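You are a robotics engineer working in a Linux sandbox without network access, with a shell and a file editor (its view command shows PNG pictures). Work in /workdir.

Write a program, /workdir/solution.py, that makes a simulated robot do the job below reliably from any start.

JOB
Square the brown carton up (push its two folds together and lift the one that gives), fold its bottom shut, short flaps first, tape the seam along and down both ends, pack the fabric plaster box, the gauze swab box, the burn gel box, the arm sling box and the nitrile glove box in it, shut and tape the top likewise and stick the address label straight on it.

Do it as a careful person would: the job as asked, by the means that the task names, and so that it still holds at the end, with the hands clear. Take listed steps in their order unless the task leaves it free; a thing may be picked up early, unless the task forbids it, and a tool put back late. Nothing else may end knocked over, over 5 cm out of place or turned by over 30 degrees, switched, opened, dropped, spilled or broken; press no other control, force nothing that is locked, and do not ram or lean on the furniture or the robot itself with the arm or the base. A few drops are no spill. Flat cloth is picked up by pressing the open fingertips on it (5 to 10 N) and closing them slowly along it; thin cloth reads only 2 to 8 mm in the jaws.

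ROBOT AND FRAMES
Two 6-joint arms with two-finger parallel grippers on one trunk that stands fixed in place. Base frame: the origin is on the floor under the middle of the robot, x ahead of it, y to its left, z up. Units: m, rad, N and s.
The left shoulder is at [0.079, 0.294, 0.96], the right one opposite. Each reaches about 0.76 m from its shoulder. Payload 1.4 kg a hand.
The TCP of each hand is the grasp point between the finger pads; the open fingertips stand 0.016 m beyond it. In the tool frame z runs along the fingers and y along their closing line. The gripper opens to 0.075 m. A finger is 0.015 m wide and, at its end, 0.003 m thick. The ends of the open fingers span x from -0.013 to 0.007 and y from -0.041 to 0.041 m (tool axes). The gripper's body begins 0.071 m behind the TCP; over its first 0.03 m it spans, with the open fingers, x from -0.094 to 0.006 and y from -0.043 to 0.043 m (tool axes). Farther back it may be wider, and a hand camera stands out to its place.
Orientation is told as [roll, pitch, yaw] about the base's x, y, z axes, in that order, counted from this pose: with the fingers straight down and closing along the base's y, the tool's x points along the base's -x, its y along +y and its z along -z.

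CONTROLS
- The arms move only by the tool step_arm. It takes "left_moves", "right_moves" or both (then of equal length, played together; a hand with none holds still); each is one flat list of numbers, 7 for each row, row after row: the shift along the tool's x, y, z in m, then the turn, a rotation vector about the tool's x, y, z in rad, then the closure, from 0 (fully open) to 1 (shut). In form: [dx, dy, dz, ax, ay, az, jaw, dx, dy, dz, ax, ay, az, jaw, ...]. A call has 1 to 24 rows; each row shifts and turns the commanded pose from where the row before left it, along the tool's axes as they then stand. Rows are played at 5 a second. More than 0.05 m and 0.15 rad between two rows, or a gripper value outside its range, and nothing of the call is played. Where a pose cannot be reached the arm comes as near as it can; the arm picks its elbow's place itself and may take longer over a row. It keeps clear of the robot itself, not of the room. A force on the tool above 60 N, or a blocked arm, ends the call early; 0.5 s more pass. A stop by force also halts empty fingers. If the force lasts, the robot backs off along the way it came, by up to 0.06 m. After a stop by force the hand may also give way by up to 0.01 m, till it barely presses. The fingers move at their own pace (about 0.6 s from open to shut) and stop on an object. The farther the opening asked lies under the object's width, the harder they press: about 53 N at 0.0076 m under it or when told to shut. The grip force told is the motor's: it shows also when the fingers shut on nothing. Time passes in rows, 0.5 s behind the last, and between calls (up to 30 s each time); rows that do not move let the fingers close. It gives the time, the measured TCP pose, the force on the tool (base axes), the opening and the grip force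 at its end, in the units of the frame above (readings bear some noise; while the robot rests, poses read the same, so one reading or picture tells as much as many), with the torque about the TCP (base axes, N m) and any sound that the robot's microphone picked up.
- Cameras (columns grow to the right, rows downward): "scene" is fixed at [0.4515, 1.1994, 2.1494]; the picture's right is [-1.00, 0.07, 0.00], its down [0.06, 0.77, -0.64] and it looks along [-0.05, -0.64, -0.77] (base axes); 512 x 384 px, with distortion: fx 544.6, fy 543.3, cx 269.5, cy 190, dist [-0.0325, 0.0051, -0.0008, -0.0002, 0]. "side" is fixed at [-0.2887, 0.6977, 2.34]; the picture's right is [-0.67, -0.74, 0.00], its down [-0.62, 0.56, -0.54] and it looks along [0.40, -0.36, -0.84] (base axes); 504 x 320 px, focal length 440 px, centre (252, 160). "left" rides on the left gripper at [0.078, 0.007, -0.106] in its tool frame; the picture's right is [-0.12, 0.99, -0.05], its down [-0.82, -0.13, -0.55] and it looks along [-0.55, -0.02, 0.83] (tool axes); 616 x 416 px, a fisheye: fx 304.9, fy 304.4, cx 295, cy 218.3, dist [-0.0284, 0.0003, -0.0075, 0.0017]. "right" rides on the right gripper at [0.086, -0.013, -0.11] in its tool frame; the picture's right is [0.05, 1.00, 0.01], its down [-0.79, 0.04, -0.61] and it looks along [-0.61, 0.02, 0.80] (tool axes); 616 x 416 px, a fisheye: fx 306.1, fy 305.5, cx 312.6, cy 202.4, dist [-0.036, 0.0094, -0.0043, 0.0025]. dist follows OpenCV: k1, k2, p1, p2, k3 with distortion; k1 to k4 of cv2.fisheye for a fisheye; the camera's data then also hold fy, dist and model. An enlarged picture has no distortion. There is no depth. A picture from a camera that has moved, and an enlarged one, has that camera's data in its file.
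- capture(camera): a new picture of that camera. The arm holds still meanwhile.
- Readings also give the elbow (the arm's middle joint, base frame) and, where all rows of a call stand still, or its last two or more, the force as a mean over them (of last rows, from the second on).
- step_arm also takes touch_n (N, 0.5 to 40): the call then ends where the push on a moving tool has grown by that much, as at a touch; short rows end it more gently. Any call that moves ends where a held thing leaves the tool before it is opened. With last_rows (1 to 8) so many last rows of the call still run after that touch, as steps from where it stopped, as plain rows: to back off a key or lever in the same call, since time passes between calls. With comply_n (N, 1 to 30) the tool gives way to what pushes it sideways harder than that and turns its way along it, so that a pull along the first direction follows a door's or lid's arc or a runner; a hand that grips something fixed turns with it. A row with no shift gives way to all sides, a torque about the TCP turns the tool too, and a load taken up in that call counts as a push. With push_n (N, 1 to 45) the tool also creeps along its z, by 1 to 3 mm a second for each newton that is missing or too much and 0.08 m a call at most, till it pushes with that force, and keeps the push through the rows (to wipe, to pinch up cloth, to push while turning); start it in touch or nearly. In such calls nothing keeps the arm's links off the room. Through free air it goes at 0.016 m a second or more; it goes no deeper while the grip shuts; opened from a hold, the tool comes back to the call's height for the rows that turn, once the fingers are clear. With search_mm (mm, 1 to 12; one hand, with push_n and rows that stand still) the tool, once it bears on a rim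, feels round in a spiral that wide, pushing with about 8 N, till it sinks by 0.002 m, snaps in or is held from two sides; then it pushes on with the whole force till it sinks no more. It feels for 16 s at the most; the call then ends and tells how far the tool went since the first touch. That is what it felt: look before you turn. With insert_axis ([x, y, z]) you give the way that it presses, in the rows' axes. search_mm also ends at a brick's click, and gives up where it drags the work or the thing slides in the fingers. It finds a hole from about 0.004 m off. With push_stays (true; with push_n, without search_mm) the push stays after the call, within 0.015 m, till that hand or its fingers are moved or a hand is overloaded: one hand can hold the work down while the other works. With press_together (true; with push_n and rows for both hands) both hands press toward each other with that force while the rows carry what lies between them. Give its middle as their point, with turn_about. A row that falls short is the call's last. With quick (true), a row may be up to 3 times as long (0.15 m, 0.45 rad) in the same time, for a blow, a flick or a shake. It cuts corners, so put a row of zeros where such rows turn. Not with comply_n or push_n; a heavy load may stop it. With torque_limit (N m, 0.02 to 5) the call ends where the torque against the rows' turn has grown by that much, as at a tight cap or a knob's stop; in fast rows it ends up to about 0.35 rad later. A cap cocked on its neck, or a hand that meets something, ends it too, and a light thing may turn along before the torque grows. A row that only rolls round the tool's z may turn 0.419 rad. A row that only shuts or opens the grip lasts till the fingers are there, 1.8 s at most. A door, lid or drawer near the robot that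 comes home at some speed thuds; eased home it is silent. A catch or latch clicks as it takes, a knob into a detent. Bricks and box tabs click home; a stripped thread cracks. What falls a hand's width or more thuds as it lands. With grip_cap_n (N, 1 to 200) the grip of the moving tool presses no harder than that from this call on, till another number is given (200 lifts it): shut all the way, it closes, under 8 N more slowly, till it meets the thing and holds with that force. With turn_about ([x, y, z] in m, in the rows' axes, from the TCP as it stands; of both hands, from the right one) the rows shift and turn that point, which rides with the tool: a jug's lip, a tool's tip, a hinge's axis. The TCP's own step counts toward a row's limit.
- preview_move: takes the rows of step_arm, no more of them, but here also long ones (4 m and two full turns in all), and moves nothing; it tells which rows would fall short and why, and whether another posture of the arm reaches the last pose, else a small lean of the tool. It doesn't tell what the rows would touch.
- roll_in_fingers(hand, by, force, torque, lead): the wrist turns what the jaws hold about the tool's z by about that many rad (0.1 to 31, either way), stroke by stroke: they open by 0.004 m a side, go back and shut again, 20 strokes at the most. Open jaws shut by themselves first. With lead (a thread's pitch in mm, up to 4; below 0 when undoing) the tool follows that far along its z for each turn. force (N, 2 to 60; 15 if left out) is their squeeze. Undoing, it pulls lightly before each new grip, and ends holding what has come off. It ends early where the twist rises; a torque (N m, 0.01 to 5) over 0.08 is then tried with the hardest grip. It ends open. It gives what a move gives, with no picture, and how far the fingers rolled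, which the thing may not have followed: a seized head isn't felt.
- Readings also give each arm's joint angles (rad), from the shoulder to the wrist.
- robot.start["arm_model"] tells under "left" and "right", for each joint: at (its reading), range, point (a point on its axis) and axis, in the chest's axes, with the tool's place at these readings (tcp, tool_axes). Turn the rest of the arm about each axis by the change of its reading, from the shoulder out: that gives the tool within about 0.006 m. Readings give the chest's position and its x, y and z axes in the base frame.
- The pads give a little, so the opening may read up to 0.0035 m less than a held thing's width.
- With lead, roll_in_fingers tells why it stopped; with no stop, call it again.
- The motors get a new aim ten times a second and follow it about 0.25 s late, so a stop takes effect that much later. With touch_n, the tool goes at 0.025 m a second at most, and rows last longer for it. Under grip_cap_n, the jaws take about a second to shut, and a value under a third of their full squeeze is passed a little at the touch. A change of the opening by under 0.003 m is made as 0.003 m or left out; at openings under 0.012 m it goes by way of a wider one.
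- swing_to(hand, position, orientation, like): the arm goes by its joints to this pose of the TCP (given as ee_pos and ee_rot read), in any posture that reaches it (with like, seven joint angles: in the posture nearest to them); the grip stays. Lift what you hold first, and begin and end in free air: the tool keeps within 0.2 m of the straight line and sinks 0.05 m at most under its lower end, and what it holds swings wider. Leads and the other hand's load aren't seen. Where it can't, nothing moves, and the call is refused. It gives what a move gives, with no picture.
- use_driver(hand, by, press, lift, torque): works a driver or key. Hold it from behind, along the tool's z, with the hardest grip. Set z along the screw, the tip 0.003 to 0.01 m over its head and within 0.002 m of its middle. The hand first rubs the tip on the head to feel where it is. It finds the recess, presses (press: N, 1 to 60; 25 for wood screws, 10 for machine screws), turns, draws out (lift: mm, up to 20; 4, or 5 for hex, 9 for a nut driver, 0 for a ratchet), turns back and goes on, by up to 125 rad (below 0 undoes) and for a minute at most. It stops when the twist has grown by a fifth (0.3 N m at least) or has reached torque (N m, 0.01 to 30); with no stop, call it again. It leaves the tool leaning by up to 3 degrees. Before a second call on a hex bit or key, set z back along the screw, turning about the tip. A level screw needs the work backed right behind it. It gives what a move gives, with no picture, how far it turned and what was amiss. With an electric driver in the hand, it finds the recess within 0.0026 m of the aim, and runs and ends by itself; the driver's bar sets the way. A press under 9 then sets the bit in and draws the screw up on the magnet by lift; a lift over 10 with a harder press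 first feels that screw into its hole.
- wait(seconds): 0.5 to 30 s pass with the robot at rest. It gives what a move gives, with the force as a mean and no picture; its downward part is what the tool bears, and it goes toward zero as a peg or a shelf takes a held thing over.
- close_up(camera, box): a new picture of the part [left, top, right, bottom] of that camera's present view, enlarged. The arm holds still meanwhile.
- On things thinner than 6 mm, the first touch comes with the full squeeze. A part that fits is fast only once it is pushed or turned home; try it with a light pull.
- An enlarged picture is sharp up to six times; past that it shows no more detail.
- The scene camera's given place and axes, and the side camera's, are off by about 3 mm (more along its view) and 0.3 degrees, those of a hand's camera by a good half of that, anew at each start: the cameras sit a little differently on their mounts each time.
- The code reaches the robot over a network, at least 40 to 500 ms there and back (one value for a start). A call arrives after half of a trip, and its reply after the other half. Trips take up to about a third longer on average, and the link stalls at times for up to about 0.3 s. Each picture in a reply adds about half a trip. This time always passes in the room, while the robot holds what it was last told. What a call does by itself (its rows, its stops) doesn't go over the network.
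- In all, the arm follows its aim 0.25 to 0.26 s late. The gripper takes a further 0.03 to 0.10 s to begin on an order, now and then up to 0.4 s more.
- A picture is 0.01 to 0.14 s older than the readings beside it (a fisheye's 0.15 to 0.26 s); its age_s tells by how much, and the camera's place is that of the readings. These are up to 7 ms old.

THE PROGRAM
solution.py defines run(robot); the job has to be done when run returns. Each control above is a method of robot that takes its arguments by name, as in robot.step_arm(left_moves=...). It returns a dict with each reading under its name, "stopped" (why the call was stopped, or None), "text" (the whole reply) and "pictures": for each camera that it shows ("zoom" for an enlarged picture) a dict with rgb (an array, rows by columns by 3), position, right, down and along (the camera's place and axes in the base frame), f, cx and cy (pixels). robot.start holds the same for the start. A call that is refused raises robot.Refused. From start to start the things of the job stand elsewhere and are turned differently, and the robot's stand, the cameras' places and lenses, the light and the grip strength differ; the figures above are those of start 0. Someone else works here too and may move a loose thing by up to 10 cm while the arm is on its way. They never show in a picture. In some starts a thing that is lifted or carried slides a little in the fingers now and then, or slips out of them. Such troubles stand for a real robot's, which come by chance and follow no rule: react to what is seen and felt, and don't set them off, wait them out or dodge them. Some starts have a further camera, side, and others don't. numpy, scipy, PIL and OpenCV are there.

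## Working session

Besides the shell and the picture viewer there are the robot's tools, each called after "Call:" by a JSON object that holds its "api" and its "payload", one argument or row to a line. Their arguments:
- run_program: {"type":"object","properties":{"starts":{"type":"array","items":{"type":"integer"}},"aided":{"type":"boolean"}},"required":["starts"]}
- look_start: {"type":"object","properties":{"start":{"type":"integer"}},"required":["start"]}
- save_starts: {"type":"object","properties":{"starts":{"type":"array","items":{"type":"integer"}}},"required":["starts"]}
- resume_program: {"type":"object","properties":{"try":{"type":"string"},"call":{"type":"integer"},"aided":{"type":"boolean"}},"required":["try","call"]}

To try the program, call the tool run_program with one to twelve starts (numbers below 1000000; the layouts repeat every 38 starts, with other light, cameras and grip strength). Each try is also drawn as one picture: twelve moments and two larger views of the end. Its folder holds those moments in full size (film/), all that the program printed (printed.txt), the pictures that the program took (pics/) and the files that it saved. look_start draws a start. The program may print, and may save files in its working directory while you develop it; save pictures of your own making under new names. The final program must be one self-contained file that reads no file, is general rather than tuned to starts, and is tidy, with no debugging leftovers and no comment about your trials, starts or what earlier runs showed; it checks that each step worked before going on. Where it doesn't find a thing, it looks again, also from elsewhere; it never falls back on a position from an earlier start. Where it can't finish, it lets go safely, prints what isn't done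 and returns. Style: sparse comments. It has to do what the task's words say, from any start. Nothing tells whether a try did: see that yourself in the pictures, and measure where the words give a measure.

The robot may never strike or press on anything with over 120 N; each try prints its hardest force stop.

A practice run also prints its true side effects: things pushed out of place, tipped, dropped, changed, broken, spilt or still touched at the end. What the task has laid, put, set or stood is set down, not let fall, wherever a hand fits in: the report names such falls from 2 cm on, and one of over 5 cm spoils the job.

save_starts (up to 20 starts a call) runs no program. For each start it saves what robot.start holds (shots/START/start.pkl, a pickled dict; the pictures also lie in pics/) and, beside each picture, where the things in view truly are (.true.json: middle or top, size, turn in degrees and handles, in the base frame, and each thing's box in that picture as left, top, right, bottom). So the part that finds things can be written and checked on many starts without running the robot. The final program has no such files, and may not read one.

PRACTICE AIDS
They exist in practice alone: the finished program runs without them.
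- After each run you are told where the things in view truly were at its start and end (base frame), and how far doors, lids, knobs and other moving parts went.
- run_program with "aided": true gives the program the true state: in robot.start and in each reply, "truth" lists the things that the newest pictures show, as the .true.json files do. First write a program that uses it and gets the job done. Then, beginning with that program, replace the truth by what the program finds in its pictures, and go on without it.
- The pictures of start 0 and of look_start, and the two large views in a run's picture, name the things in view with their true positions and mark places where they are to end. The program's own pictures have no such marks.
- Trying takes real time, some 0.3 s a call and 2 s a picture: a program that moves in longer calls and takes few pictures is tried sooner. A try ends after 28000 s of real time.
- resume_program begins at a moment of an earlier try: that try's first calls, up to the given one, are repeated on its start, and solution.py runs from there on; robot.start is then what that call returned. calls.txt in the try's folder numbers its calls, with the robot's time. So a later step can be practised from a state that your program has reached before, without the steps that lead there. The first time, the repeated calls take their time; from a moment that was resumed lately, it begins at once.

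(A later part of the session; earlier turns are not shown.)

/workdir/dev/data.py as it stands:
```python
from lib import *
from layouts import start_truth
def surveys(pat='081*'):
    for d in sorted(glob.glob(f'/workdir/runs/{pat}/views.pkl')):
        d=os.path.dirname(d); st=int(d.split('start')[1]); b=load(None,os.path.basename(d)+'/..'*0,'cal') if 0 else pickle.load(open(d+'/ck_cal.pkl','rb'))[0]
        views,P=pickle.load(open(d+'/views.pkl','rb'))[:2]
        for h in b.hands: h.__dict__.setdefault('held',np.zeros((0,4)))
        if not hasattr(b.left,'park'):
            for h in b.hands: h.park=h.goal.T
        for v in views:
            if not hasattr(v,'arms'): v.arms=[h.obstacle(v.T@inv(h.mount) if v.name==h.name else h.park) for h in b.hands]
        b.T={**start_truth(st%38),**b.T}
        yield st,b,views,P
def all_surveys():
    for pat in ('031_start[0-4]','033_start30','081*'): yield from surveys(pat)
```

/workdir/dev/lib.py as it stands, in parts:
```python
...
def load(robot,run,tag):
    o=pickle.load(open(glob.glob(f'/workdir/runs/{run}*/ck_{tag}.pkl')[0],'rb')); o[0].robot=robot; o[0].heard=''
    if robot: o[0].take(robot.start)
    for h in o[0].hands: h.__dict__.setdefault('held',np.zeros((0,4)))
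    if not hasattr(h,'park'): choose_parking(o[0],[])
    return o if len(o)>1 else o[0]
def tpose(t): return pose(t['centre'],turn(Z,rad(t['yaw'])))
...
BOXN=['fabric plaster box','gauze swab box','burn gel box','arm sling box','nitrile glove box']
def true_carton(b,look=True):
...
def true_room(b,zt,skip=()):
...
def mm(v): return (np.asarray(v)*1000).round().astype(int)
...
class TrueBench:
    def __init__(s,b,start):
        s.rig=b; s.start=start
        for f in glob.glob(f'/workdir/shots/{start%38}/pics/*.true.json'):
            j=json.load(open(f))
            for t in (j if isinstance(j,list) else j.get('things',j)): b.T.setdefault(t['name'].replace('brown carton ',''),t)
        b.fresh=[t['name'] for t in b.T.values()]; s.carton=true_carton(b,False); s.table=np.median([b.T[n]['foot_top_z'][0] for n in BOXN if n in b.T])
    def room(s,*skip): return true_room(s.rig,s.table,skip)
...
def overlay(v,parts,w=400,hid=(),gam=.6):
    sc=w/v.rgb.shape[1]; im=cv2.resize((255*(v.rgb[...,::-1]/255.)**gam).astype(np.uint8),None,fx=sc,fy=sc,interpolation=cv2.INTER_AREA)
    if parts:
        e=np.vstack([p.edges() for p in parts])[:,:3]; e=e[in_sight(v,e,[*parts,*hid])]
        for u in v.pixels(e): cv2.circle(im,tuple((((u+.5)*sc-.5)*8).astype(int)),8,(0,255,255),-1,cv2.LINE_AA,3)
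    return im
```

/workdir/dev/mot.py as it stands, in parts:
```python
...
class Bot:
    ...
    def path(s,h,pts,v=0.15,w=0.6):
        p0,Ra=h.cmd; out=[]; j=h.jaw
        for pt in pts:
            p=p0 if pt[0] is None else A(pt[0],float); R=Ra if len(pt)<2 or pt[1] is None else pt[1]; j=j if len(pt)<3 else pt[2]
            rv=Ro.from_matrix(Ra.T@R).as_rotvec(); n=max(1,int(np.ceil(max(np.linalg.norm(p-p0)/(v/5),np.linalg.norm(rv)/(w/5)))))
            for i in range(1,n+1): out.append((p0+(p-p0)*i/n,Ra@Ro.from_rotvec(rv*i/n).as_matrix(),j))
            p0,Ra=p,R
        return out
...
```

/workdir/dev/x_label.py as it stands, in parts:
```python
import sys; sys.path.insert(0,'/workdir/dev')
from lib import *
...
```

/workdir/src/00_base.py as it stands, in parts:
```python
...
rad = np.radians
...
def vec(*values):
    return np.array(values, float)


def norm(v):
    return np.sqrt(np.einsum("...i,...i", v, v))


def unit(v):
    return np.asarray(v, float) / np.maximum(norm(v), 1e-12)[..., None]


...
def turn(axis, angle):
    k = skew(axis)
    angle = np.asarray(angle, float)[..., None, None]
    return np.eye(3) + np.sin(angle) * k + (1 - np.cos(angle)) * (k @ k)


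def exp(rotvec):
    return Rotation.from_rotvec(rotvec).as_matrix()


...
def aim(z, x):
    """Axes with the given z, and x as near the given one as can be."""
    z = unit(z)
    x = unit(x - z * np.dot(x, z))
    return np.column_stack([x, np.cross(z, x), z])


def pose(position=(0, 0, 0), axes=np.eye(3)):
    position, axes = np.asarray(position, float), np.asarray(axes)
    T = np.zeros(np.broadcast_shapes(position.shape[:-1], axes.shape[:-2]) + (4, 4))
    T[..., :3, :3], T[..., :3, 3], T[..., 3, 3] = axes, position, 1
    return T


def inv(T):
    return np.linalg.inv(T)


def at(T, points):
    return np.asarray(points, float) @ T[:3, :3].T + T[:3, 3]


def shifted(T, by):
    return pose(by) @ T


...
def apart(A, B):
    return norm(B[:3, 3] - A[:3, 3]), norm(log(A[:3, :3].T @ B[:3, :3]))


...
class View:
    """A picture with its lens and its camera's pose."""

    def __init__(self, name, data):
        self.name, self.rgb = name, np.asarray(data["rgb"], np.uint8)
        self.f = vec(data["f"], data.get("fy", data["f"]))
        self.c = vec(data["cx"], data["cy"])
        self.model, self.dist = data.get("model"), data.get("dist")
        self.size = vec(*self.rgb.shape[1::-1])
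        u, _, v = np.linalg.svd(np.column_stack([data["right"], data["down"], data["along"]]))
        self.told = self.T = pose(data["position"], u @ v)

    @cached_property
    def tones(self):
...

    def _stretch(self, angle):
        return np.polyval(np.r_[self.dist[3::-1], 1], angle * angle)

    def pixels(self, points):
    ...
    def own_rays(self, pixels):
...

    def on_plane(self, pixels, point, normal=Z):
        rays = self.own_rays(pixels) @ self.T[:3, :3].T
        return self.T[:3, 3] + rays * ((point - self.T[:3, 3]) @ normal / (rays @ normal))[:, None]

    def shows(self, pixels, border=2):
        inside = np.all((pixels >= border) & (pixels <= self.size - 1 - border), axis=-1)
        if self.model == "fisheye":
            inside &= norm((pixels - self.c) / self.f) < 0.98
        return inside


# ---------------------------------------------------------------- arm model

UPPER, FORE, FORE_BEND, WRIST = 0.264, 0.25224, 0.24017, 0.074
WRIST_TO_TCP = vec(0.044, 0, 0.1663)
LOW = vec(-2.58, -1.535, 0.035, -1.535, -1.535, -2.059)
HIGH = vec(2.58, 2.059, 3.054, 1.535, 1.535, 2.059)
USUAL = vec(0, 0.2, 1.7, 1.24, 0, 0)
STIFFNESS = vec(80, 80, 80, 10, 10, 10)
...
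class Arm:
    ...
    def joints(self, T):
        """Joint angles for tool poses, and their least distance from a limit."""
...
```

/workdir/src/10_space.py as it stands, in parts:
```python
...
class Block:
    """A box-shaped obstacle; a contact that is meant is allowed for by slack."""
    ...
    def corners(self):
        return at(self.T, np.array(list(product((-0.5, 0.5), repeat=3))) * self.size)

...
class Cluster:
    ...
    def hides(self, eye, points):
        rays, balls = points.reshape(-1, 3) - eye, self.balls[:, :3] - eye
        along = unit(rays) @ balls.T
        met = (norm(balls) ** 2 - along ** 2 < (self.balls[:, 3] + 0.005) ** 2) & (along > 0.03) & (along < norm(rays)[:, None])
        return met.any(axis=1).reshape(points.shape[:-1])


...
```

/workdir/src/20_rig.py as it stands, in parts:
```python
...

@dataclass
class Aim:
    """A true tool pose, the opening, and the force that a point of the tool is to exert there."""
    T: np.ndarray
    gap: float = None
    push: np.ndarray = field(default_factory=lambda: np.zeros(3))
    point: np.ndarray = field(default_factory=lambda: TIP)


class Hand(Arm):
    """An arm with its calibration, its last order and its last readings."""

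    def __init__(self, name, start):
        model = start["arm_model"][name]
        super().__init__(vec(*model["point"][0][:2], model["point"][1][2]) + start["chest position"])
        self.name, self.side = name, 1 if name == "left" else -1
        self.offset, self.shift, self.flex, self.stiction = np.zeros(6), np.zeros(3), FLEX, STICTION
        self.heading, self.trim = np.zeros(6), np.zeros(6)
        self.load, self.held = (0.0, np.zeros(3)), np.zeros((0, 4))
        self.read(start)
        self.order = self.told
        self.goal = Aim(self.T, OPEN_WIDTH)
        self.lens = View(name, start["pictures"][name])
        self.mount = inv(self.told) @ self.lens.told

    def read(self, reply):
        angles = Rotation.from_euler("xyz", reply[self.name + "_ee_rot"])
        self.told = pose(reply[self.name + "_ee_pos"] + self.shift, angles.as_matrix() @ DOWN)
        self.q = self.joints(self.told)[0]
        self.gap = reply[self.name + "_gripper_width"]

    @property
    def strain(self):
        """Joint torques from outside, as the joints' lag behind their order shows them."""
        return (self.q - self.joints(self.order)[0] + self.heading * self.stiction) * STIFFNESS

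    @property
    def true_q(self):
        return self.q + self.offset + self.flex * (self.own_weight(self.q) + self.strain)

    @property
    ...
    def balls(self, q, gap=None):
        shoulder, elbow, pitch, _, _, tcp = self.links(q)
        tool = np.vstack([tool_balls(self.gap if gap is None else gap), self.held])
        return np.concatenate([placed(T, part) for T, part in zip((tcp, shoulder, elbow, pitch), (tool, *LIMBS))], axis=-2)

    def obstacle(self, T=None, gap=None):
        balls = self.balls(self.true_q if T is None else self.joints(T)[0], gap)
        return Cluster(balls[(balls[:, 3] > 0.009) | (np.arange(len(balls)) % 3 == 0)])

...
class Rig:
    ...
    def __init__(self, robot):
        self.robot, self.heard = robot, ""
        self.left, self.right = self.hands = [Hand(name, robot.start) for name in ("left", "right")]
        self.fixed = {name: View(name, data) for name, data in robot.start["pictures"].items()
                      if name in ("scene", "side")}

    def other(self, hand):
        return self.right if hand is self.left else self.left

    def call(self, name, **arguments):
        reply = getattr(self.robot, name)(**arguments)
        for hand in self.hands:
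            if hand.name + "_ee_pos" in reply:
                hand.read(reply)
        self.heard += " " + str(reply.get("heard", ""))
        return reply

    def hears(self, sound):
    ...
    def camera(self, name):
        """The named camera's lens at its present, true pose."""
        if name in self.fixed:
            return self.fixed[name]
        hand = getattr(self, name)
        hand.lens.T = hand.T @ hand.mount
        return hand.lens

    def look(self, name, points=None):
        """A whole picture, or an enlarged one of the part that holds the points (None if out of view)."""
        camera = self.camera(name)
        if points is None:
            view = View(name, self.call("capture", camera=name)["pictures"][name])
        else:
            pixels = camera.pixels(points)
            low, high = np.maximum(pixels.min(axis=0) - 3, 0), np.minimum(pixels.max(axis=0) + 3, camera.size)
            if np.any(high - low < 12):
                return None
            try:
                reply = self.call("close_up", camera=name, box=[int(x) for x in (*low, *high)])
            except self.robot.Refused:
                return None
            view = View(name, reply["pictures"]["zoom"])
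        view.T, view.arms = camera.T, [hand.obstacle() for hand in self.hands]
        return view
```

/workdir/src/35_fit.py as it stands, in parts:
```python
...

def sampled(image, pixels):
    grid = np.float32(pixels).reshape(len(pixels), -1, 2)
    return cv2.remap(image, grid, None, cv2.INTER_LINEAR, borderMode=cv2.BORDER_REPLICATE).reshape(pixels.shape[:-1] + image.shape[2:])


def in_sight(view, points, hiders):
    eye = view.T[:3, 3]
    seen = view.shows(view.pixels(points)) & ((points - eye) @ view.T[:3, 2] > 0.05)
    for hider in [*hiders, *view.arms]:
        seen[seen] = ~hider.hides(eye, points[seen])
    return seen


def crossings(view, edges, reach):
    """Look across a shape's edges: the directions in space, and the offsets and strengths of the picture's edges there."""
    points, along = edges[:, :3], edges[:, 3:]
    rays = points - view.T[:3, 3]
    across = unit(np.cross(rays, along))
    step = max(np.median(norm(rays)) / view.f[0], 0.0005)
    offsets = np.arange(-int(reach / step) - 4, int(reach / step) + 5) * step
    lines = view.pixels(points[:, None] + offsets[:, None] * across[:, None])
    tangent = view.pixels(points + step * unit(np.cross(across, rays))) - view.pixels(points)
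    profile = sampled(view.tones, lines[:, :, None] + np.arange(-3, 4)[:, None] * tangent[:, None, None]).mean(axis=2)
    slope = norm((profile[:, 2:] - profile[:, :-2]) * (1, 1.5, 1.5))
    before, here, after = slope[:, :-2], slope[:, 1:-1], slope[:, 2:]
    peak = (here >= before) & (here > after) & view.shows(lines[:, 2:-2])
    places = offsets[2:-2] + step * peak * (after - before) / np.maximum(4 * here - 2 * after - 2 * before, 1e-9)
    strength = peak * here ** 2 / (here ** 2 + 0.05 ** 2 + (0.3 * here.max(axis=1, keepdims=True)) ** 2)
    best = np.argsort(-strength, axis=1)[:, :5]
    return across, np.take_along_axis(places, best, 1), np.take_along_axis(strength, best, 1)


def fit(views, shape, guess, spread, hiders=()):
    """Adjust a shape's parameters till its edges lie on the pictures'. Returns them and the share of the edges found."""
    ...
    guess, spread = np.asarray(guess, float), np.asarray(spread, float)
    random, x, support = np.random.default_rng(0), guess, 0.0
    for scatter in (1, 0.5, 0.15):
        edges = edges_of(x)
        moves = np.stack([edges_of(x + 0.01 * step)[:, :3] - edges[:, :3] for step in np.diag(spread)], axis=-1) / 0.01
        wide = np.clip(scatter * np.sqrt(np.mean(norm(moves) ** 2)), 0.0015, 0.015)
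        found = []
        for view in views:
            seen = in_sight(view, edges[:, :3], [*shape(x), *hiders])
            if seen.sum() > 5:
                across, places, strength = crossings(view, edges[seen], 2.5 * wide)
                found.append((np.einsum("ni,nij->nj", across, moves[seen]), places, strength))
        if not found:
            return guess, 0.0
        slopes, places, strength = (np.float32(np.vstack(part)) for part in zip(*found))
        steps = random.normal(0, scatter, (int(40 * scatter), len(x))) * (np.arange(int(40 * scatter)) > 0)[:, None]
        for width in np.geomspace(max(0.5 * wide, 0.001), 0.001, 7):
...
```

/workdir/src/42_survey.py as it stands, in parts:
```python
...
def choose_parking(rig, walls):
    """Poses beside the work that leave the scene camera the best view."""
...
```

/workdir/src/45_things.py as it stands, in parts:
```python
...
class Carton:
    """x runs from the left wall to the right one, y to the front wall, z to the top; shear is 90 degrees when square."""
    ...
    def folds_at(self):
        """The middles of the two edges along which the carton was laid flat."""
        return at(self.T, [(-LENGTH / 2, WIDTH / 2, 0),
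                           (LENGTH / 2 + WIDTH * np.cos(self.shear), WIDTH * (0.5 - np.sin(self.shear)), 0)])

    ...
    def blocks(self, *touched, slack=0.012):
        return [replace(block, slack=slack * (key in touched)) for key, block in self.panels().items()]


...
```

View /workdir/view/a.png

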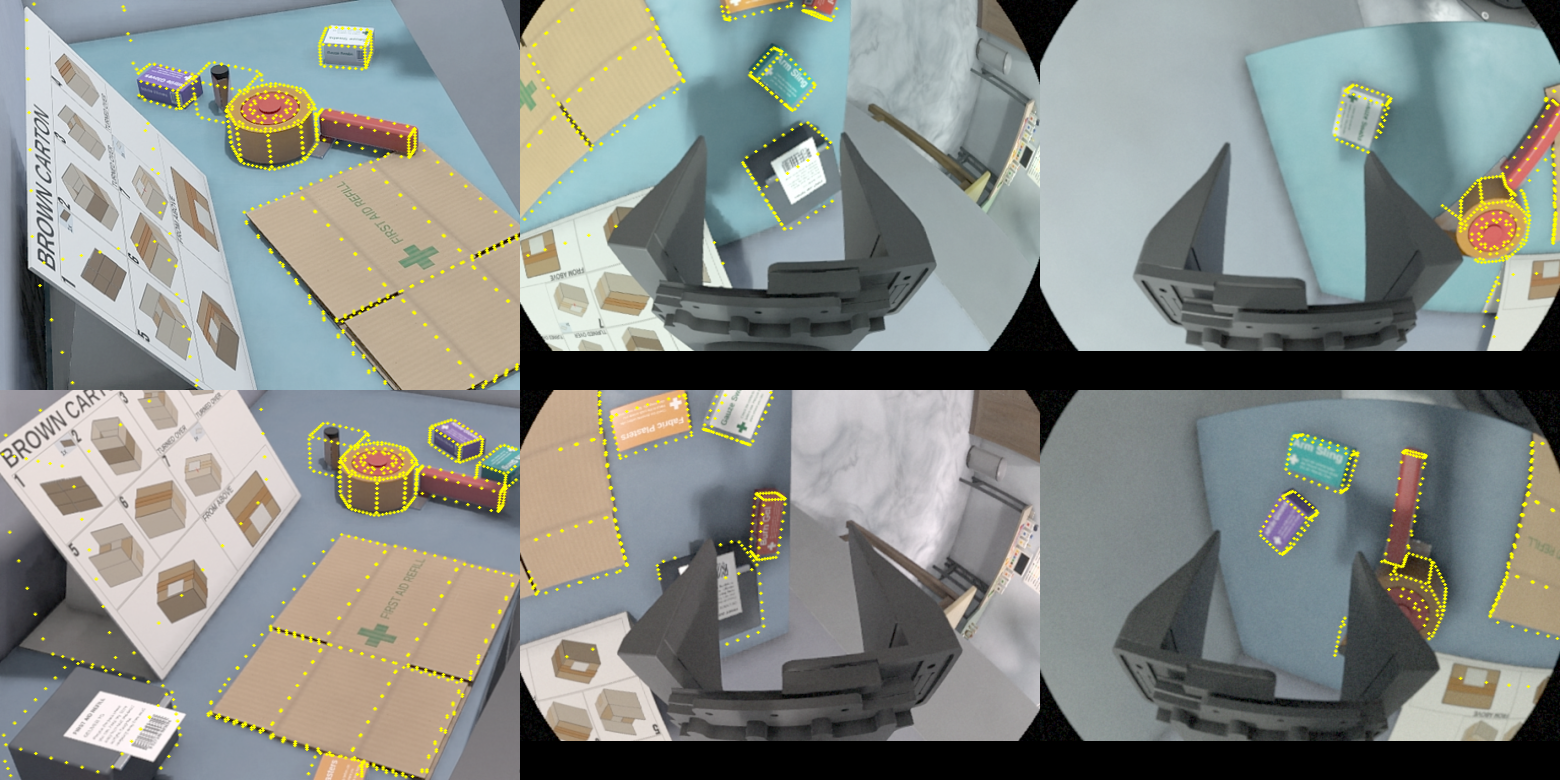

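```bash
cd /workdir
python3 - <<'E'
p='src/10_space.py'; s=open(p).read()
s=s.replace('''@dataclass
class Cluster:''','''class Drum(Block):
    """A cylinder about the z axis."""

    def distance(self, points):
        own = (points - self.T[:3, 3]) @ self.T[:3, :3]
        d = np.stack([norm(own[..., :2]), np.abs(own[..., 2])], axis=-1) - self.size[1:] / 2
        return norm(np.maximum(d, 0)) + np.minimum(d.max(axis=-1), 0) + self.slack

    def edges(self):
        axes = turn(Z, np.linspace(0, 2 * np.pi, int(8 + 300 * self.size[0]), endpoint=False))
        return np.vstack([np.c_[at(self.T, (axes @ X + end * Z) * self.size / 2), axes @ Y @ self.T[:3, :3].T] for end in (-1, 1)])

    def hides(self, eye, points):
        back = points[..., None, :] + np.geomspace(0.002, 0.16, 14)[:, None] * unit(eye - points)[..., None, :]
        return self.distance(back).min(axis=-1) < -0.0004


@dataclass
class Cluster:''')
s=s.replace("rays, balls = points.reshape(-1, 3) - eye, self.balls[:, :3] - eye\n        along = unit(rays) @ balls.T\n        met = (norm(balls) ** 2 - along ** 2 < (self.balls[:, 3] + 0.005) ** 2) & (along > 0.03) & (along < norm(rays)[:, None])",
"rays, balls = points.reshape(-1, 3) - eye, self.balls[:, :3] - eye\n        along = np.float32(unit(rays)) @ np.float32(balls).T\n        grazing = np.sqrt(np.maximum(norm(balls) ** 2 - (self.balls[:, 3] + 0.005) ** 2, 0.03 ** 2))\n        met = (along > np.float32(grazing)) & (along < np.float32(norm(rays))[:, None])")
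open(p,'w').write(s)
p='src/00_base.py'; s=open(p).read()
s=s.replace('''    """A picture with its lens and its camera's pose."""
''','''    """A picture with its lens, its camera's pose and colour cast, and the arms as they then stood."""
''').replace('''        self.told = self.T = pose(data["position"], u @ v)
''','''        self.told = self.T = pose(data["position"], u @ v)
        self.cast, self.arms = np.zeros(3), []
''')
s=s.replace('''    def _stretch(self''','''    def tones_at(self, pixels):
        grid = np.float32(pixels).reshape(len(pixels), -1, 2)
        tones = cv2.remap(self.tones, grid, None, cv2.INTER_LINEAR, borderMode=cv2.BORDER_REPLICATE)
        return tones.reshape(pixels.shape[:-1] + (3,)) - np.float32(self.cast)

    def _stretch(self''',1)
s=s.replace('''    def on_plane(self, pixels, point, normal=Z):
        rays = self.own_rays(pixels) @ self.T[:3, :3].T
        return self.T[:3, 3] + rays * ((point - self.T[:3, 3]) @ normal / (rays @ normal))[:, None]

''','')
s=s.replace('''        return inside

''','''        return inside

    def sees(self, points, hiders=()):
        eye = self.T[:3, 3]
        seen = self.shows(self.pixels(points)) & ((points - eye) @ self.T[:3, 2] > 0.04)
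        for hider in [*hiders, *self.arms]:
            seen[seen] = ~hider.hides(eye, points[seen])
        return seen

''',1)
open(p,'w').write(s)
p='src/20_rig.py'; s=open(p).read()
s=s.replace('''                      if name in ("scene", "side")}
''','''                      if name in ("scene", "side")}
        grey = np.vstack([hand.balls(hand.q) for hand in self.hands])
        grey = grey[grey[:, 3] > 0.009, :3]
        for view in (*self.fixed.values(), self.left.lens, self.right.lens):
            if view.sees(grey).sum() > 10:
                view.cast = np.median(view.tones_at(view.pixels(grey[view.sees(grey)])), axis=0) * (0, 1, 1)
''')
s=s.replace('''        if name in self.fixed:
            return self.fixed[name]
        hand = getattr(self, name)
        hand.lens.T = hand.T @ hand.mount
        return hand.lens
''','''        for hand in self.hands:
            hand.lens.T = hand.T @ hand.mount
        camera = self.fixed.get(name) or getattr(self, name).lens
        camera.arms = [hand.obstacle() for hand in self.hands]
        return camera
''').replace("view.T, view.arms = camera.T, [hand.obstacle() for hand in self.hands]","view.T, view.cast, view.arms = camera.T, camera.cast, camera.arms")
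open(p,'w').write(s)
p='src/35_fit.py'; s=open(p).read()
s=s[:s.index('def sampled')]+s[s.index('def crossings'):]
s=s.replace("sampled(view.tones, ","view.tones_at(").replace("in_sight(view, edges[:, :3], ","view.sees(edges[:, :3], ")
s+='''

@dataclass
class Colour:
    """The range of a colour's tints from pale to deep, and the least brightness that counts fully."""
    pale: tuple
    deep: tuple
    within: float = 0.07
    bright: float = 3.7

    def likeness(self, tones):
        tint, span = tones[..., 1:] - np.float32(self.pale), np.float32(self.deep) - np.float32(self.pale)
        off = norm(tint - np.clip(tint @ span / (span @ span), 0, 1)[..., None] * span)
        return np.exp(-0.5 * (off / self.within) ** 2) * np.clip(1 + 2 * (tones[..., 0] - self.bright), 0, 1)

    def share(self, views, parts, hiders):
        """How much of a shape shows this colour."""
        points = np.vstack([0.8 * part.edges()[:, :3] + 0.2 * part.T[:3, 3] for part in parts])
        seen = [self.likeness(view.tones_at(view.pixels(points)))[view.sees(points, hiders)] for view in views]
        return np.concatenate([[0], *seen]).mean()


class Chart:
    """What the views show on a level plane through an area, as a map."""

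    def __init__(self, views, area, height, hiders=(), cell=0.005):
        xs, ys = (np.arange(own.min(), own.max(), cell) for own in area.corners.T[:2])
        self.cell, self.points = cell, np.stack(np.meshgrid(xs, ys, height), axis=-1)[:, :, 0]
        self.inside = area.distance(self.points) <= 0
        self.tones = np.array([view.tones_at(view.pixels(self.points)) for view in views])
        self.weights = np.float32([view.sees(self.points, hiders) * (unit(view.T[:3, 3] - self.points)[..., 2] ** 2 + 0.05)
                                   for view in views])

    def matches(self, colour, parts, yaws, rim):
        """For each yaw and place, how much more the shape's section shows the colour than its surroundings do."""
        likeness = (np.sum(colour.likeness(self.tones) * self.weights, axis=0) + 0.005) / (self.weights.sum(axis=0) + 0.02)
        cells = int((max(norm(part.corners[:, :2]).max() for part in parts) + rim) / self.cell)
        steps = np.arange(-cells, cells + 1) * self.cell
        around = np.stack(np.meshgrid(steps, steps, self.points[0, 0, 2]), axis=-1)[:, :, 0]
        out = []
        for yaw in yaws:
            far = np.min([part.distance(around @ turn(Z, yaw)) for part in parts], axis=0)
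            inner, outer = far < self.cell / 2, (far > self.cell) & (far < rim)
            out.append(cv2.filter2D(likeness, -1, inner / max(inner.sum(), 1) - 0.7 * outer / max(outer.sum(), 1)))
        return np.where(self.inside, out, -1)


def search(charts, colour, parts, yaws, rim=0.02):
    """The level shift and turn that bring a shape, built over the origin, to where the charts show it."""
    scores = np.mean([chart.matches(colour, parts, yaws, rim) for chart in charts], axis=0)
    k, *cell = np.unravel_index(scores.argmax(), scores.shape)
    return pose(charts[0].points[tuple(cell)] * (1, 1, 0), turn(Z, yaws[k]))
'''
open(p,'w').write(s)
p='dev/lib.py'; s=open(p).read()
s=s.replace("in_sight(v,e,[*parts,*hid])","v.sees(e,[*parts,*hid])")
s=s.replace("    if not hasattr(h,'park'): choose_parking(o[0],[])","    if not hasattr(h,'park'): choose_parking(o[0],[])\n    fix_cast(o[0])")
s+='''def fix_cast(b,views=()):
    for n in (*b.fixed,'left','right'):
        c=b.fixed.get(n) or getattr(b,n).lens
        if not hasattr(c,'cast'):
            c.cast=np.zeros(3); c.arms=[]; T=c.T; c.T=c.told
            g=np.vstack([h.balls(h.joints(h.lens.told@inv(h.mount))[0],.075) for h in b.hands]); g=g[g[:,3]>.009,:3]
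            c.cast=np.median(c.tones_at(c.pixels(g[c.sees(g)])),0)*(0,1,1); c.T=T
        for v in views:
            if v.name==n: v.cast=c.cast
'''
open(p,'w').write(s)
p='dev/data.py'; s=open(p).read()
s=s.replace("        b.T={**start","        fix_cast(b,views); b.T={**start")
open(p,'w').write(s)
E
cat > dev/t_see.py <<'E'
import sys; sys.path.insert(0,'/workdir/dev')
from data import *
BROWN=Colour((0.15,-0.24),(0.28,-0.43),0.05); WHITE=Colour((0,-0.02),(0.04,-0.07),0.05,5.05)
def nudged(T,x): return pose(T[:3,3]+x[:3],turn(Z,x[3])@T[:3,:3])
ims=[]
for st,b,views,P in all_surveys():
    t0=time.time(); zt=np.median([b.T[n]['foot_top_z'][0] for n in BOXN]); b.fresh=[t['name'] for t in b.T.values()]; c=true_carton(b,False)
    area=Block(pose((0.6,0,.8)),vec(1.0,1.9,.6)); near=P[(np.abs(P-(.45,0,.75))<(.3,.6,.15)).all(1),2]; z0=np.percentile(near,25)
    ch=Chart(views,area,z0,TRUNK,.01)
    flat=Carton(pose(axes=aim(X,-Y)),rad(2)); flat=replace(flat,T=shifted(flat.T,z0*Z-flat.folds_at().mean(0)))
    T=search([ch],BROWN,flat.blocks(),rad(np.arange(-48,49,3)),.03)@flat.T
    x,s=fit(views,lambda x:replace(flat,T=nudged(T,x)).blocks(),np.zeros(4),(.006,.006,.006,.02)); f=replace(flat,T=nudged(T,x)); z=f.folds_at()[0,2]-.0035
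    ring=np.min([p.distance(ch.points) for p in f.blocks()],0); tt=ch.tones[(ch.weights>.3)&(ring>.02)&(ring<.12)]; tint=np.median(tt[tt[:,2]-tt[:,1]>.12],0)[1:]
    top=Block(pose((0,0,z-.01)),vec(.55,1.09,.02)); Tt=search([ch],Colour(.85*tint,1.3*tint,.04),[replace(top,size=vec(.55,1.09,.1))],rad(np.arange(-30,31,1.5)),.06)@top.T
    sh=lambda x:[Block(nudged(Tt,x)@pose((0,0,.01)),vec(*x[4:],0))]
    y,s2=fit(views,sh,(0,0,0,0,.55,1.09),(.01,.01,.001,.02,.02,.02),f.blocks())
    top=replace(sh(y)[0],size=vec(*y[4:],1))
    board=lambda lean,h=.297:Block(pose((0,0,z),turn(Y,lean))@pose((0,0,h/2)),vec(.002,.42,h))
    Tl=search([Chart(views,replace(top,size=top.size+.2),z+h,[],.01) for h in (.02,.13,.245)],WHITE,[board(.47)],rad(np.arange(-45,46,2.5)),.04)
    shl=lambda x:[replace(board(*x[4:]),T=nudged(Tl,x)@board(*x[4:]).T)]
    l,s3=fit(views,shl,(0,0,0,0,.47,.297),(.015,.015,.001,.04,.05,.005))
    print(st,'z0',mm(z0-zt),len(near),'coarse',mm(x[:3]),'err',mm(f.T[:3,3]-c.T[:3,3]),np.degrees(apart(f.T,c.T)[1]).round(1),round(s,2),'zt',mm(z-zt),'| table',mm(y),round(s2,2),'| leaf',mm(l),round(s3,2),round(time.time()-t0))
    ims.append(overlay(views[0],f.blocks()+sh(y)+shl(l),330))
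grid(ims,5)
E
python3 dev/t_see.py
```

```text
0 z0 11 237 coarse [ 6  1 -6] err [-6  0 -1] 0.5 0.38 zt -1 | table [   1  -14   -1    2  537 1096] 0.44 | leaf [-29  12   1  -1 530 301] 0.7 2
1 z0 15 324 coarse [  1  -8 -10] err [-6  0 -1] 0.2 0.39 zt -1 | table [   2    5    0    0  535 1099] 0.06 | leaf [-28   8   0 -34 523 296] 0.17 2
2 z0 22 270 coarse [ 11  -9 -16] err [-8  3 -1] 0.4 0.38 zt 0 | table [  12  -28   -1   28  538 1096] 0.38 | leaf [-15  27   1 -92 533 301] 0.62 2
3 z0 20 349 coarse [ -3  -6 -13] err [-4 -4  1] 0.1 0.38 zt 1 | table [  -1  -15    0  -12  544 1105] 0.37 | leaf [-23  11   1   0 532 303] 0.62 2
4 z0 14 263 coarse [-6  2 -6] err [-11  -1   2] 0.1 0.41 zt 2 | table [   0   -6    0   -8  551 1079] 0.11 | leaf [ -2  -3   0 -46 559 296] 0.1 2
30 z0 15 252 coarse [ 0 -2 -7] err [-5 -2  0] 0.3 0.4 zt 1 | table [  -1  -10   -1  -24  544 1100] 0.41 | leaf [-19   8   2 -18 532 302] 0.6 2
16 z0 15 270 coarse [-8 -1 -8] err [-8  0  0] 0.0 0.42 zt 0 | table [   3  -16   -1    5  546 1096] 0.47 | leaf [-31   5   2 -17 532 301] 0.63 2
18 z0 11 236 coarse [ 9 -3 -7] err [-10  -1  -2] 0.1 0.44 zt -2 | table [  15   -3   -1   -8  536 1096] 0.45 | leaf [  0   2   0  40 487 294] 0.12 2
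22 z0 20 335 coarse [  4  -7 -12] err [-6  1  1] 0.5 0.33 zt 2 | table [  -3  -21   -3  -13  544 1101] 0.38 | leaf [ 14 -30   0  -6 535 302] 0.5 2
27 z0 14 232 coarse [ 3 -4 -7] err [-7 -3  0] 0.4 0.35 zt 0 | table [  -4  -17   -1    6  542 1096] 0.43 | leaf [-26   0   2  56 534 302] 0.64 2
31 z0 15 231 coarse [ 5 -7 -7] err [-4  1  2] 0.1 0.42 zt 2 | table [   3   -4   -1   -4  536 1094] 0.46 | leaf [-29   7   1  38 532 302] 0.71 2
34 z0 14 336 coarse [ 0 -2 -7] err [-4 -1  0] 0.2 0.41 zt 1 | table [  15   -7   -1    1  542 1095] 0.45 | leaf [ -2  11   2 -69 526 301] 0.69 2
5 z0 15 380 coarse [11 -1 -7] err [-7 -1  1] 0.1 0.42 zt 1 | table [   1  -11   -2   31  542 1096] 0.38 | leaf [ 13  -7   1  20 532 301] 0.68 2
9 z0 12 264 coarse [-2 -4 -7] err [-7  0 -2] 0.1 0.39 zt -1 | table [   3   -1    0  -26  542 1094] 0.34 | leaf [ -8   6   2 -16 536 301] 0.63 2
```

View /workdir/view/a.png

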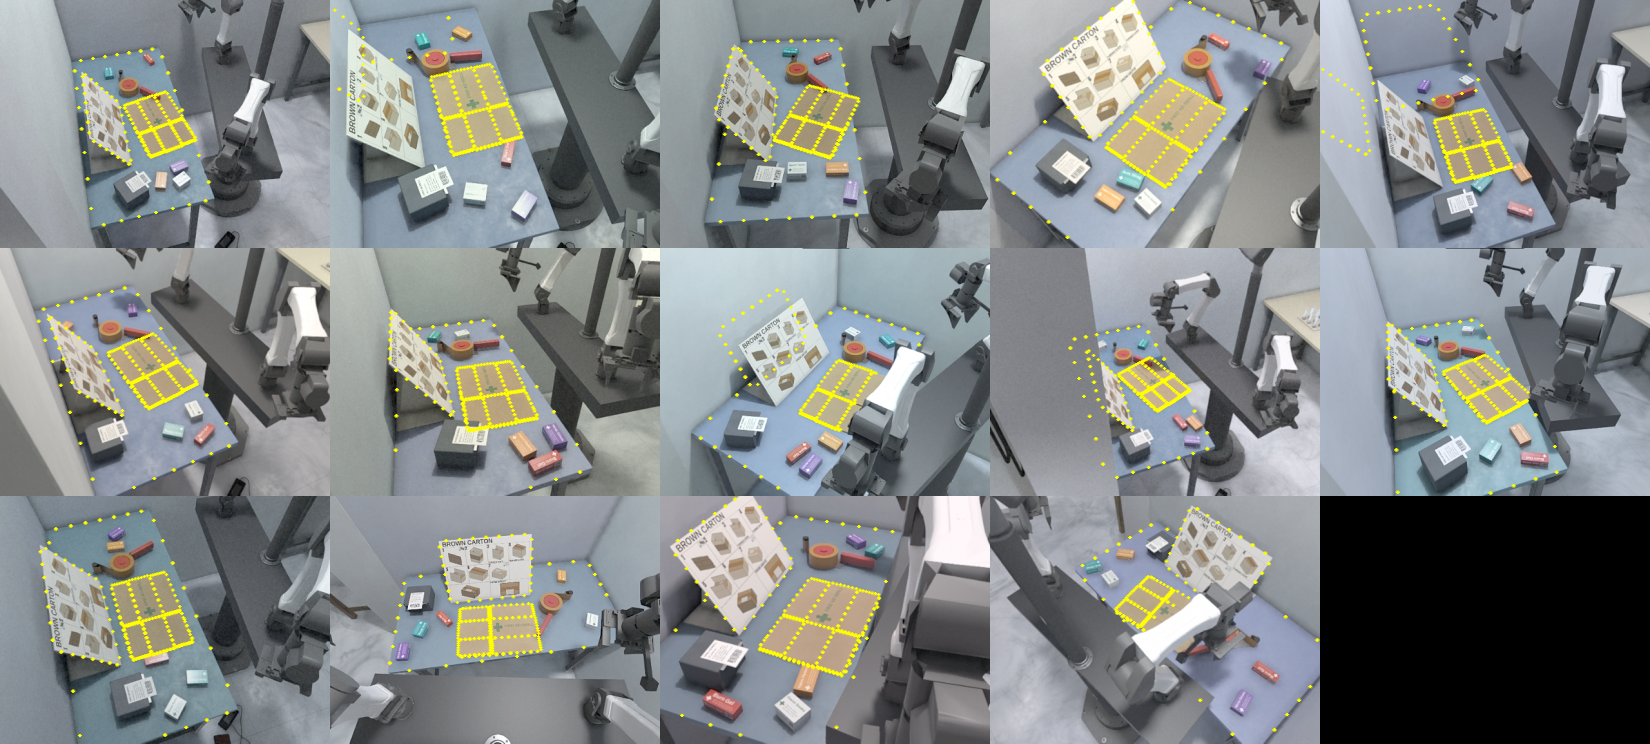

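```bash
cd /workdir && python3 - <<'E'
p='src/35_fit.py'; s=open(p).read()
i=s.index('class Chart'); j=s.index('def search')
s=s[:i]+'''class Chart:
    """What the views show on a level plane through an area, as maps of tones and of the edges that they agree on."""

    def __init__(self, views, area, height, hiders=(), cell=0.005):
        xs, ys = (np.arange(own.min(), own.max(), cell) for own in area.corners.T[:2])
        self.cell, self.points = cell, np.stack(np.meshgrid(xs, ys, height), axis=-1)[:, :, 0]
        self.inside = area.distance(self.points) <= 0
        self.tones = np.array([view.tones_at(view.pixels(self.points)) for view in views])
        self.weights = np.float32([view.sees(self.points, hiders) * (unit(view.T[:3, 3] - self.points)[..., 2] ** 2 + 0.1)
                                   for view in views])
        self.weights /= self.weights.sum(axis=0) + 0.02
        by_y, by_x = np.gradient(self.tones * np.float32((1, 1.5, 1.5)), axis=(1, 2))
        slopes = np.sum((by_x + 1j * by_y) / (np.hypot(by_x, by_y) + 0.05) * self.weights[..., None], axis=0)
        self.edges = np.sum(slopes ** 2, axis=-1) / (np.sum(np.abs(slopes) ** 2, axis=-1) + 0.15)

    def matches(self, colour, parts, yaws, rim):
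        """For each yaw and place, how well a shape's section stands out in its colour and by its outline."""
        likeness = np.sum((colour.likeness(self.tones) - 0.25) * self.weights, axis=0)
        cells = int((max(norm(part.corners[:, :2]).max() for part in parts) + rim) / self.cell)
        steps = np.arange(-cells, cells + 1) * self.cell
        around = np.stack(np.meshgrid(steps, steps, self.points[0, 0, 2]), axis=-1)[:, :, 0]
        out = []
        for yaw in yaws:
            far = np.min([part.distance(around @ turn(Z, yaw)) for part in parts], axis=0) / self.cell
            inner, outer = far < 0.5, (far > 1) & (far < rim / self.cell)
            by_y, by_x = np.gradient(far)
            outline = (by_x + 1j * by_y) ** 2 * (np.abs(far) < 1)
            outline /= np.abs(outline).sum() + 1
            pairs = ((likeness, inner / (inner.sum() + 1) - 0.7 * outer / (outer.sum() + 1)),
                     (self.edges.real, outline.real), (self.edges.imag, outline.imag))
            out.append(sum(cv2.filter2D(np.float32(shown), -1, np.float32(wanted), borderType=cv2.BORDER_CONSTANT)
                           for shown, wanted in pairs))
        return np.where(self.inside, out, -1)


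'''+s[j:]
s=s.replace('''    return pose(charts[0].points[tuple(cell)] * (1, 1, 0), turn(Z, yaws[k]))''','''    if DEBUG: DEBUG(scores, charts[0])
    return pose(charts[0].points[tuple(cell)] * (1, 1, 0), turn(Z, yaws[k]))''')
open(p,'w').write(s)
p='dev/lib.py'; s=open(p).read()
s+='''DEBUG=None
def margins(scores,ch):
    m=scores.max(0); c=np.unravel_index(m.argmax(),m.shape); far=norm(ch.points-ch.points[c])>8*ch.cell; print('(%.2f/%.2f)'%(m.max(),m[far].max()),end=' ')
'''
open(p,'w').write(s)
p='dev/t_see.py'; s=open(p).read()
s=s.replace("ims=[]","ims=[]; import lib; lib.DEBUG=margins").replace("z0=np.percentile(near,25)","z0=np.percentile(near,25)-.008").replace("ch.weights>.3","ch.weights>.03")
s=s.replace("for h in (.02,.13,.245)","for h in (.0,.13,.259)").replace("board(.47)","board(.532,.301)").replace(".47,.297)",".532,.301)").replace(".55,1.09",".541,1.096")
s=s.replace("'z0',mm(z0-zt),len(near),'coarse',mm(x[:3]),'err',mm(f.T[:3,3]-c.T[:3,3]),np.degrees(apart(f.T,c.T)[1]).round(1),","mm(x),")
open(p,'w').write(s)
E
python3 dev/t_see.py
```

```text
(1.36/0.68) (0.91/0.54) (0.59/0.45) 0 [-4  1  2  6] 0.37 zt -1 | table [   1   -4   -1    2  537 1096] 0.44 | leaf [ -9  12   1  -1 531 301] 0.7 3
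(1.44/0.76) (0.68/0.43) (0.64/0.52) 1 [ 1  2 -2 15] 0.39 zt -1 | table [   4    1   -1   10  541 1095] 0.45 | leaf [ -4   3   1 -28 532 302] 0.69 3
(1.29/0.58) (0.80/0.49) (0.67/0.58) 2 [-3  3 -8 12] 0.38 zt 0 | table [   2  -18   -1    2  538 1096] 0.38 | leaf [ -5   8   1  -5 534 301] 0.62 2
(1.46/0.75) (0.84/0.49) (0.57/0.49) 3 [  7  -6  -5 -13] 0.38 zt 1 | table [  -1   -5    0   14  544 1105] 0.37 | leaf [ -3   1   1   0 533 303] 0.62 3
(1.44/0.70) (0.82/0.53) (0.63/0.50) 4 [-6  2  2 29] 0.41 zt 2 | table [  -4    0   -1    3  538 1095] 0.38 | leaf [ -3   3   1  19 540 301] 0.71 3
(1.37/0.67) (0.98/0.60) (0.60/0.51) 30 [  0  -2   1 -20] 0.4 zt 1 | table [  -2  -10   -1    2  544 1100] 0.41 | leaf [  1   8   2 -18 533 302] 0.6 3
(1.53/0.74) (0.90/0.57) (0.55/0.46) 16 [ -1  -1  -1 -18] 0.4 zt 0 | table [   3   -6   -1    5  546 1096] 0.46 | leaf [-11  -5   2  70 532 302] 0.63 3
(1.27/0.64) (0.81/0.48) (0.59/0.44) 18 [-5 -5  1 22] 0.44 zt -2 | table [   5   -3   -1   -8  536 1096] 0.44 | leaf [ -6  -2   1  -8 534 301] 0.71 3
(1.41/0.72) (0.79/0.49) (0.55/0.50) 22 [ 0 -7 -4 23] 0.33 zt 2 | table [  -3  -21   -2  -13  544 1101] 0.38 | leaf [ -6   0   0  -2 544 304] 0.5 3
(1.41/0.79) (0.89/0.62) (0.58/0.47) 27 [ 3 -4  1 19] 0.35 zt 0 | table [   6   -7   -1    6  542 1097] 0.44 | leaf [ -6  10   2  13 533 302] 0.64 3
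(1.33/0.65) (0.89/0.55) (0.54/0.46) 31 [ 4  3  1 21] 0.42 zt 2 | table [   3   -4   -1   -4  536 1094] 0.45 | leaf [ -9  -3   1  38 532 302] 0.71 2
(1.51/0.70) (0.77/0.51) (0.62/0.50) 34 [  0  -2   1 -14] 0.41 zt 1 | table [   5   -7   -1    1  542 1095] 0.45 | leaf [ -2  -9   2  18 526 301] 0.69 3
(1.32/0.64) (0.82/0.54) (0.59/0.46) 5 [-3 -1  1 -5] 0.42 zt 1 | table [   1   -1   -2    5  542 1096] 0.38 | leaf [ -7   3   1  20 532 301] 0.68 3
(1.44/0.74) (0.89/0.58) (0.54/0.49) 9 [ -2  -4   1 -11] 0.4 zt -1 | table [   4    0   -2   -1  546 1097] 0.35 | leaf [ -7 -13   2  27 536 301] 0.64 3
```

```bash
cd /workdir && cat > dev/t.py <<'E'
import sys; sys.path.insert(0,'/workdir/dev')
from data import *
def nudged(T,x): return pose(T[:3,3]+x[:3],turn(Z,x[3])@T[:3,:3])
ims=[]; out=[]; out2=[]
for st,b,views,P in surveys():
    G=tpose(b.T['red tape gun']); zt=np.median([b.T[n]['foot_top_z'][0] for n in BOXN]); room=true_room(b,zt,['red tape gun'])[1:]
    def sh(x):
        T=nudged(G,x); hu,hv,hz,hl,hw,hh,rd,rh,rz,bd,bz,ou,ov,od,oh,oz=x[4:]
        return [Block(T@pose((hu,hv,hz)),vec(hl,hw,hh)),Drum(T@pose(ROLL+rz*Z),vec(rd,rd,rh)),Drum(T@pose(ROLL+bz*Z),vec(bd,bd,.002)),Drum(T@pose((ou,ov,oz)),vec(od,od,oh))]
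    x0=vec(-.006,0,0,0,-.09,-.017,0,.127,.023,.03,.108,.048,0,.074,.025,.1415,-.049,.024,.054,0)
    x,s=fit(views,sh,x0,[.004,.004,.001,.003]+[.002]*16,room); out.append(x); 
    Lb=tpose(b.T['address label'])@pose(axes=turn(Z,np.pi/2))
    def sf(x):
        T=nudged(Lb,x); return [Block(T,vec(.096,.064,0)),Block(T@pose((x[4],0,-.038)),vec(x[5],x[6],.074))]
    y,s2=fit(views,sf,(-.006,0,0,0,.04,.11,.12),(.004,.004,.002,.01,.004,.006,.004)); out2.append(y)
    print(st,mm(x),round(s,2),mm(y),round(s2,2))
    if st in(5,27):
        for v,p in ((views[2],sh(x)),(views[-5],sh(x)),(views[-18],sf(y))):
            im=overlay(v,p,int(v.size[0]*2.5)); u=(v.pixels(np.vstack([q.corners for q in p]))*2.5).astype(int); l,h=np.maximum(u.min(0)-10,0),u.max(0)+10; ims.append(im[l[1]:h[1],l[0]:h[0]][:400,:520])
print(mm(np.median(out,0)),mm(np.median(out2,0))); grid(ims,3)
E
python3 dev/t.py
```

```text
16 [  3   2   0  -2 -95 -19   1 127  20  29 107  48   0  72  24 134 -52  23  52  -2] 0.55 [ -5   0   0  -4  38 107 118] 0.45
18 [  1   3  -2   1 -95 -20   0 127  20  29 107  47  -1  72  23 134 -51  23  52  -3] 0.57 [ -7  -1  -4  11  40 106 118] 0.45
22 [  1  -5   0   1 -92 -19   1 128  20  29 107  47   1  71  25 139 -51  23  53  -2] 0.48 [ -6   0  -4  12  40 106 118] 0.41
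27 [  1  -4   0  -3 -95 -19   1 127  20  29 107  47   0  72  24 135 -52  23  51  -1] 0.54 [ -7  -3  -3   5  40 106 118] 0.43
31 [  3   6   0   0 -94 -19   1 128  20  29 107  48   1  72  24 135 -51  23  53  -2] 0.6 [ -6   0   0   1  39 106 117] 0.48
34 [  4  -3  -1   0 -93 -19   0 127  21  29 107  47   1  72  24 136 -51  23  52  -2] 0.57 [ -4  -2  -1  -7  39 107 117] 0.44
5 [  1   1   0  -1 -96 -19   2 128  21  28 107  48   1  72  25 134 -51  23  53  -1] 0.58 [ -7  -2  -2   3  39 106 118] 0.42
9 [  2  -2   0  -2 -94 -19   0 127  21  29 107  48   0  73  24 134 -52  23  52  -1] 0.54 [ -6  -1  -4   2  38 105 118] 0.43
[  1   0   0  -1 -94 -19   1 127  20  29 107  48   0  72  24 135 -51  23  52  -2] [ -6  -1  -2   3  39 106 118]
```

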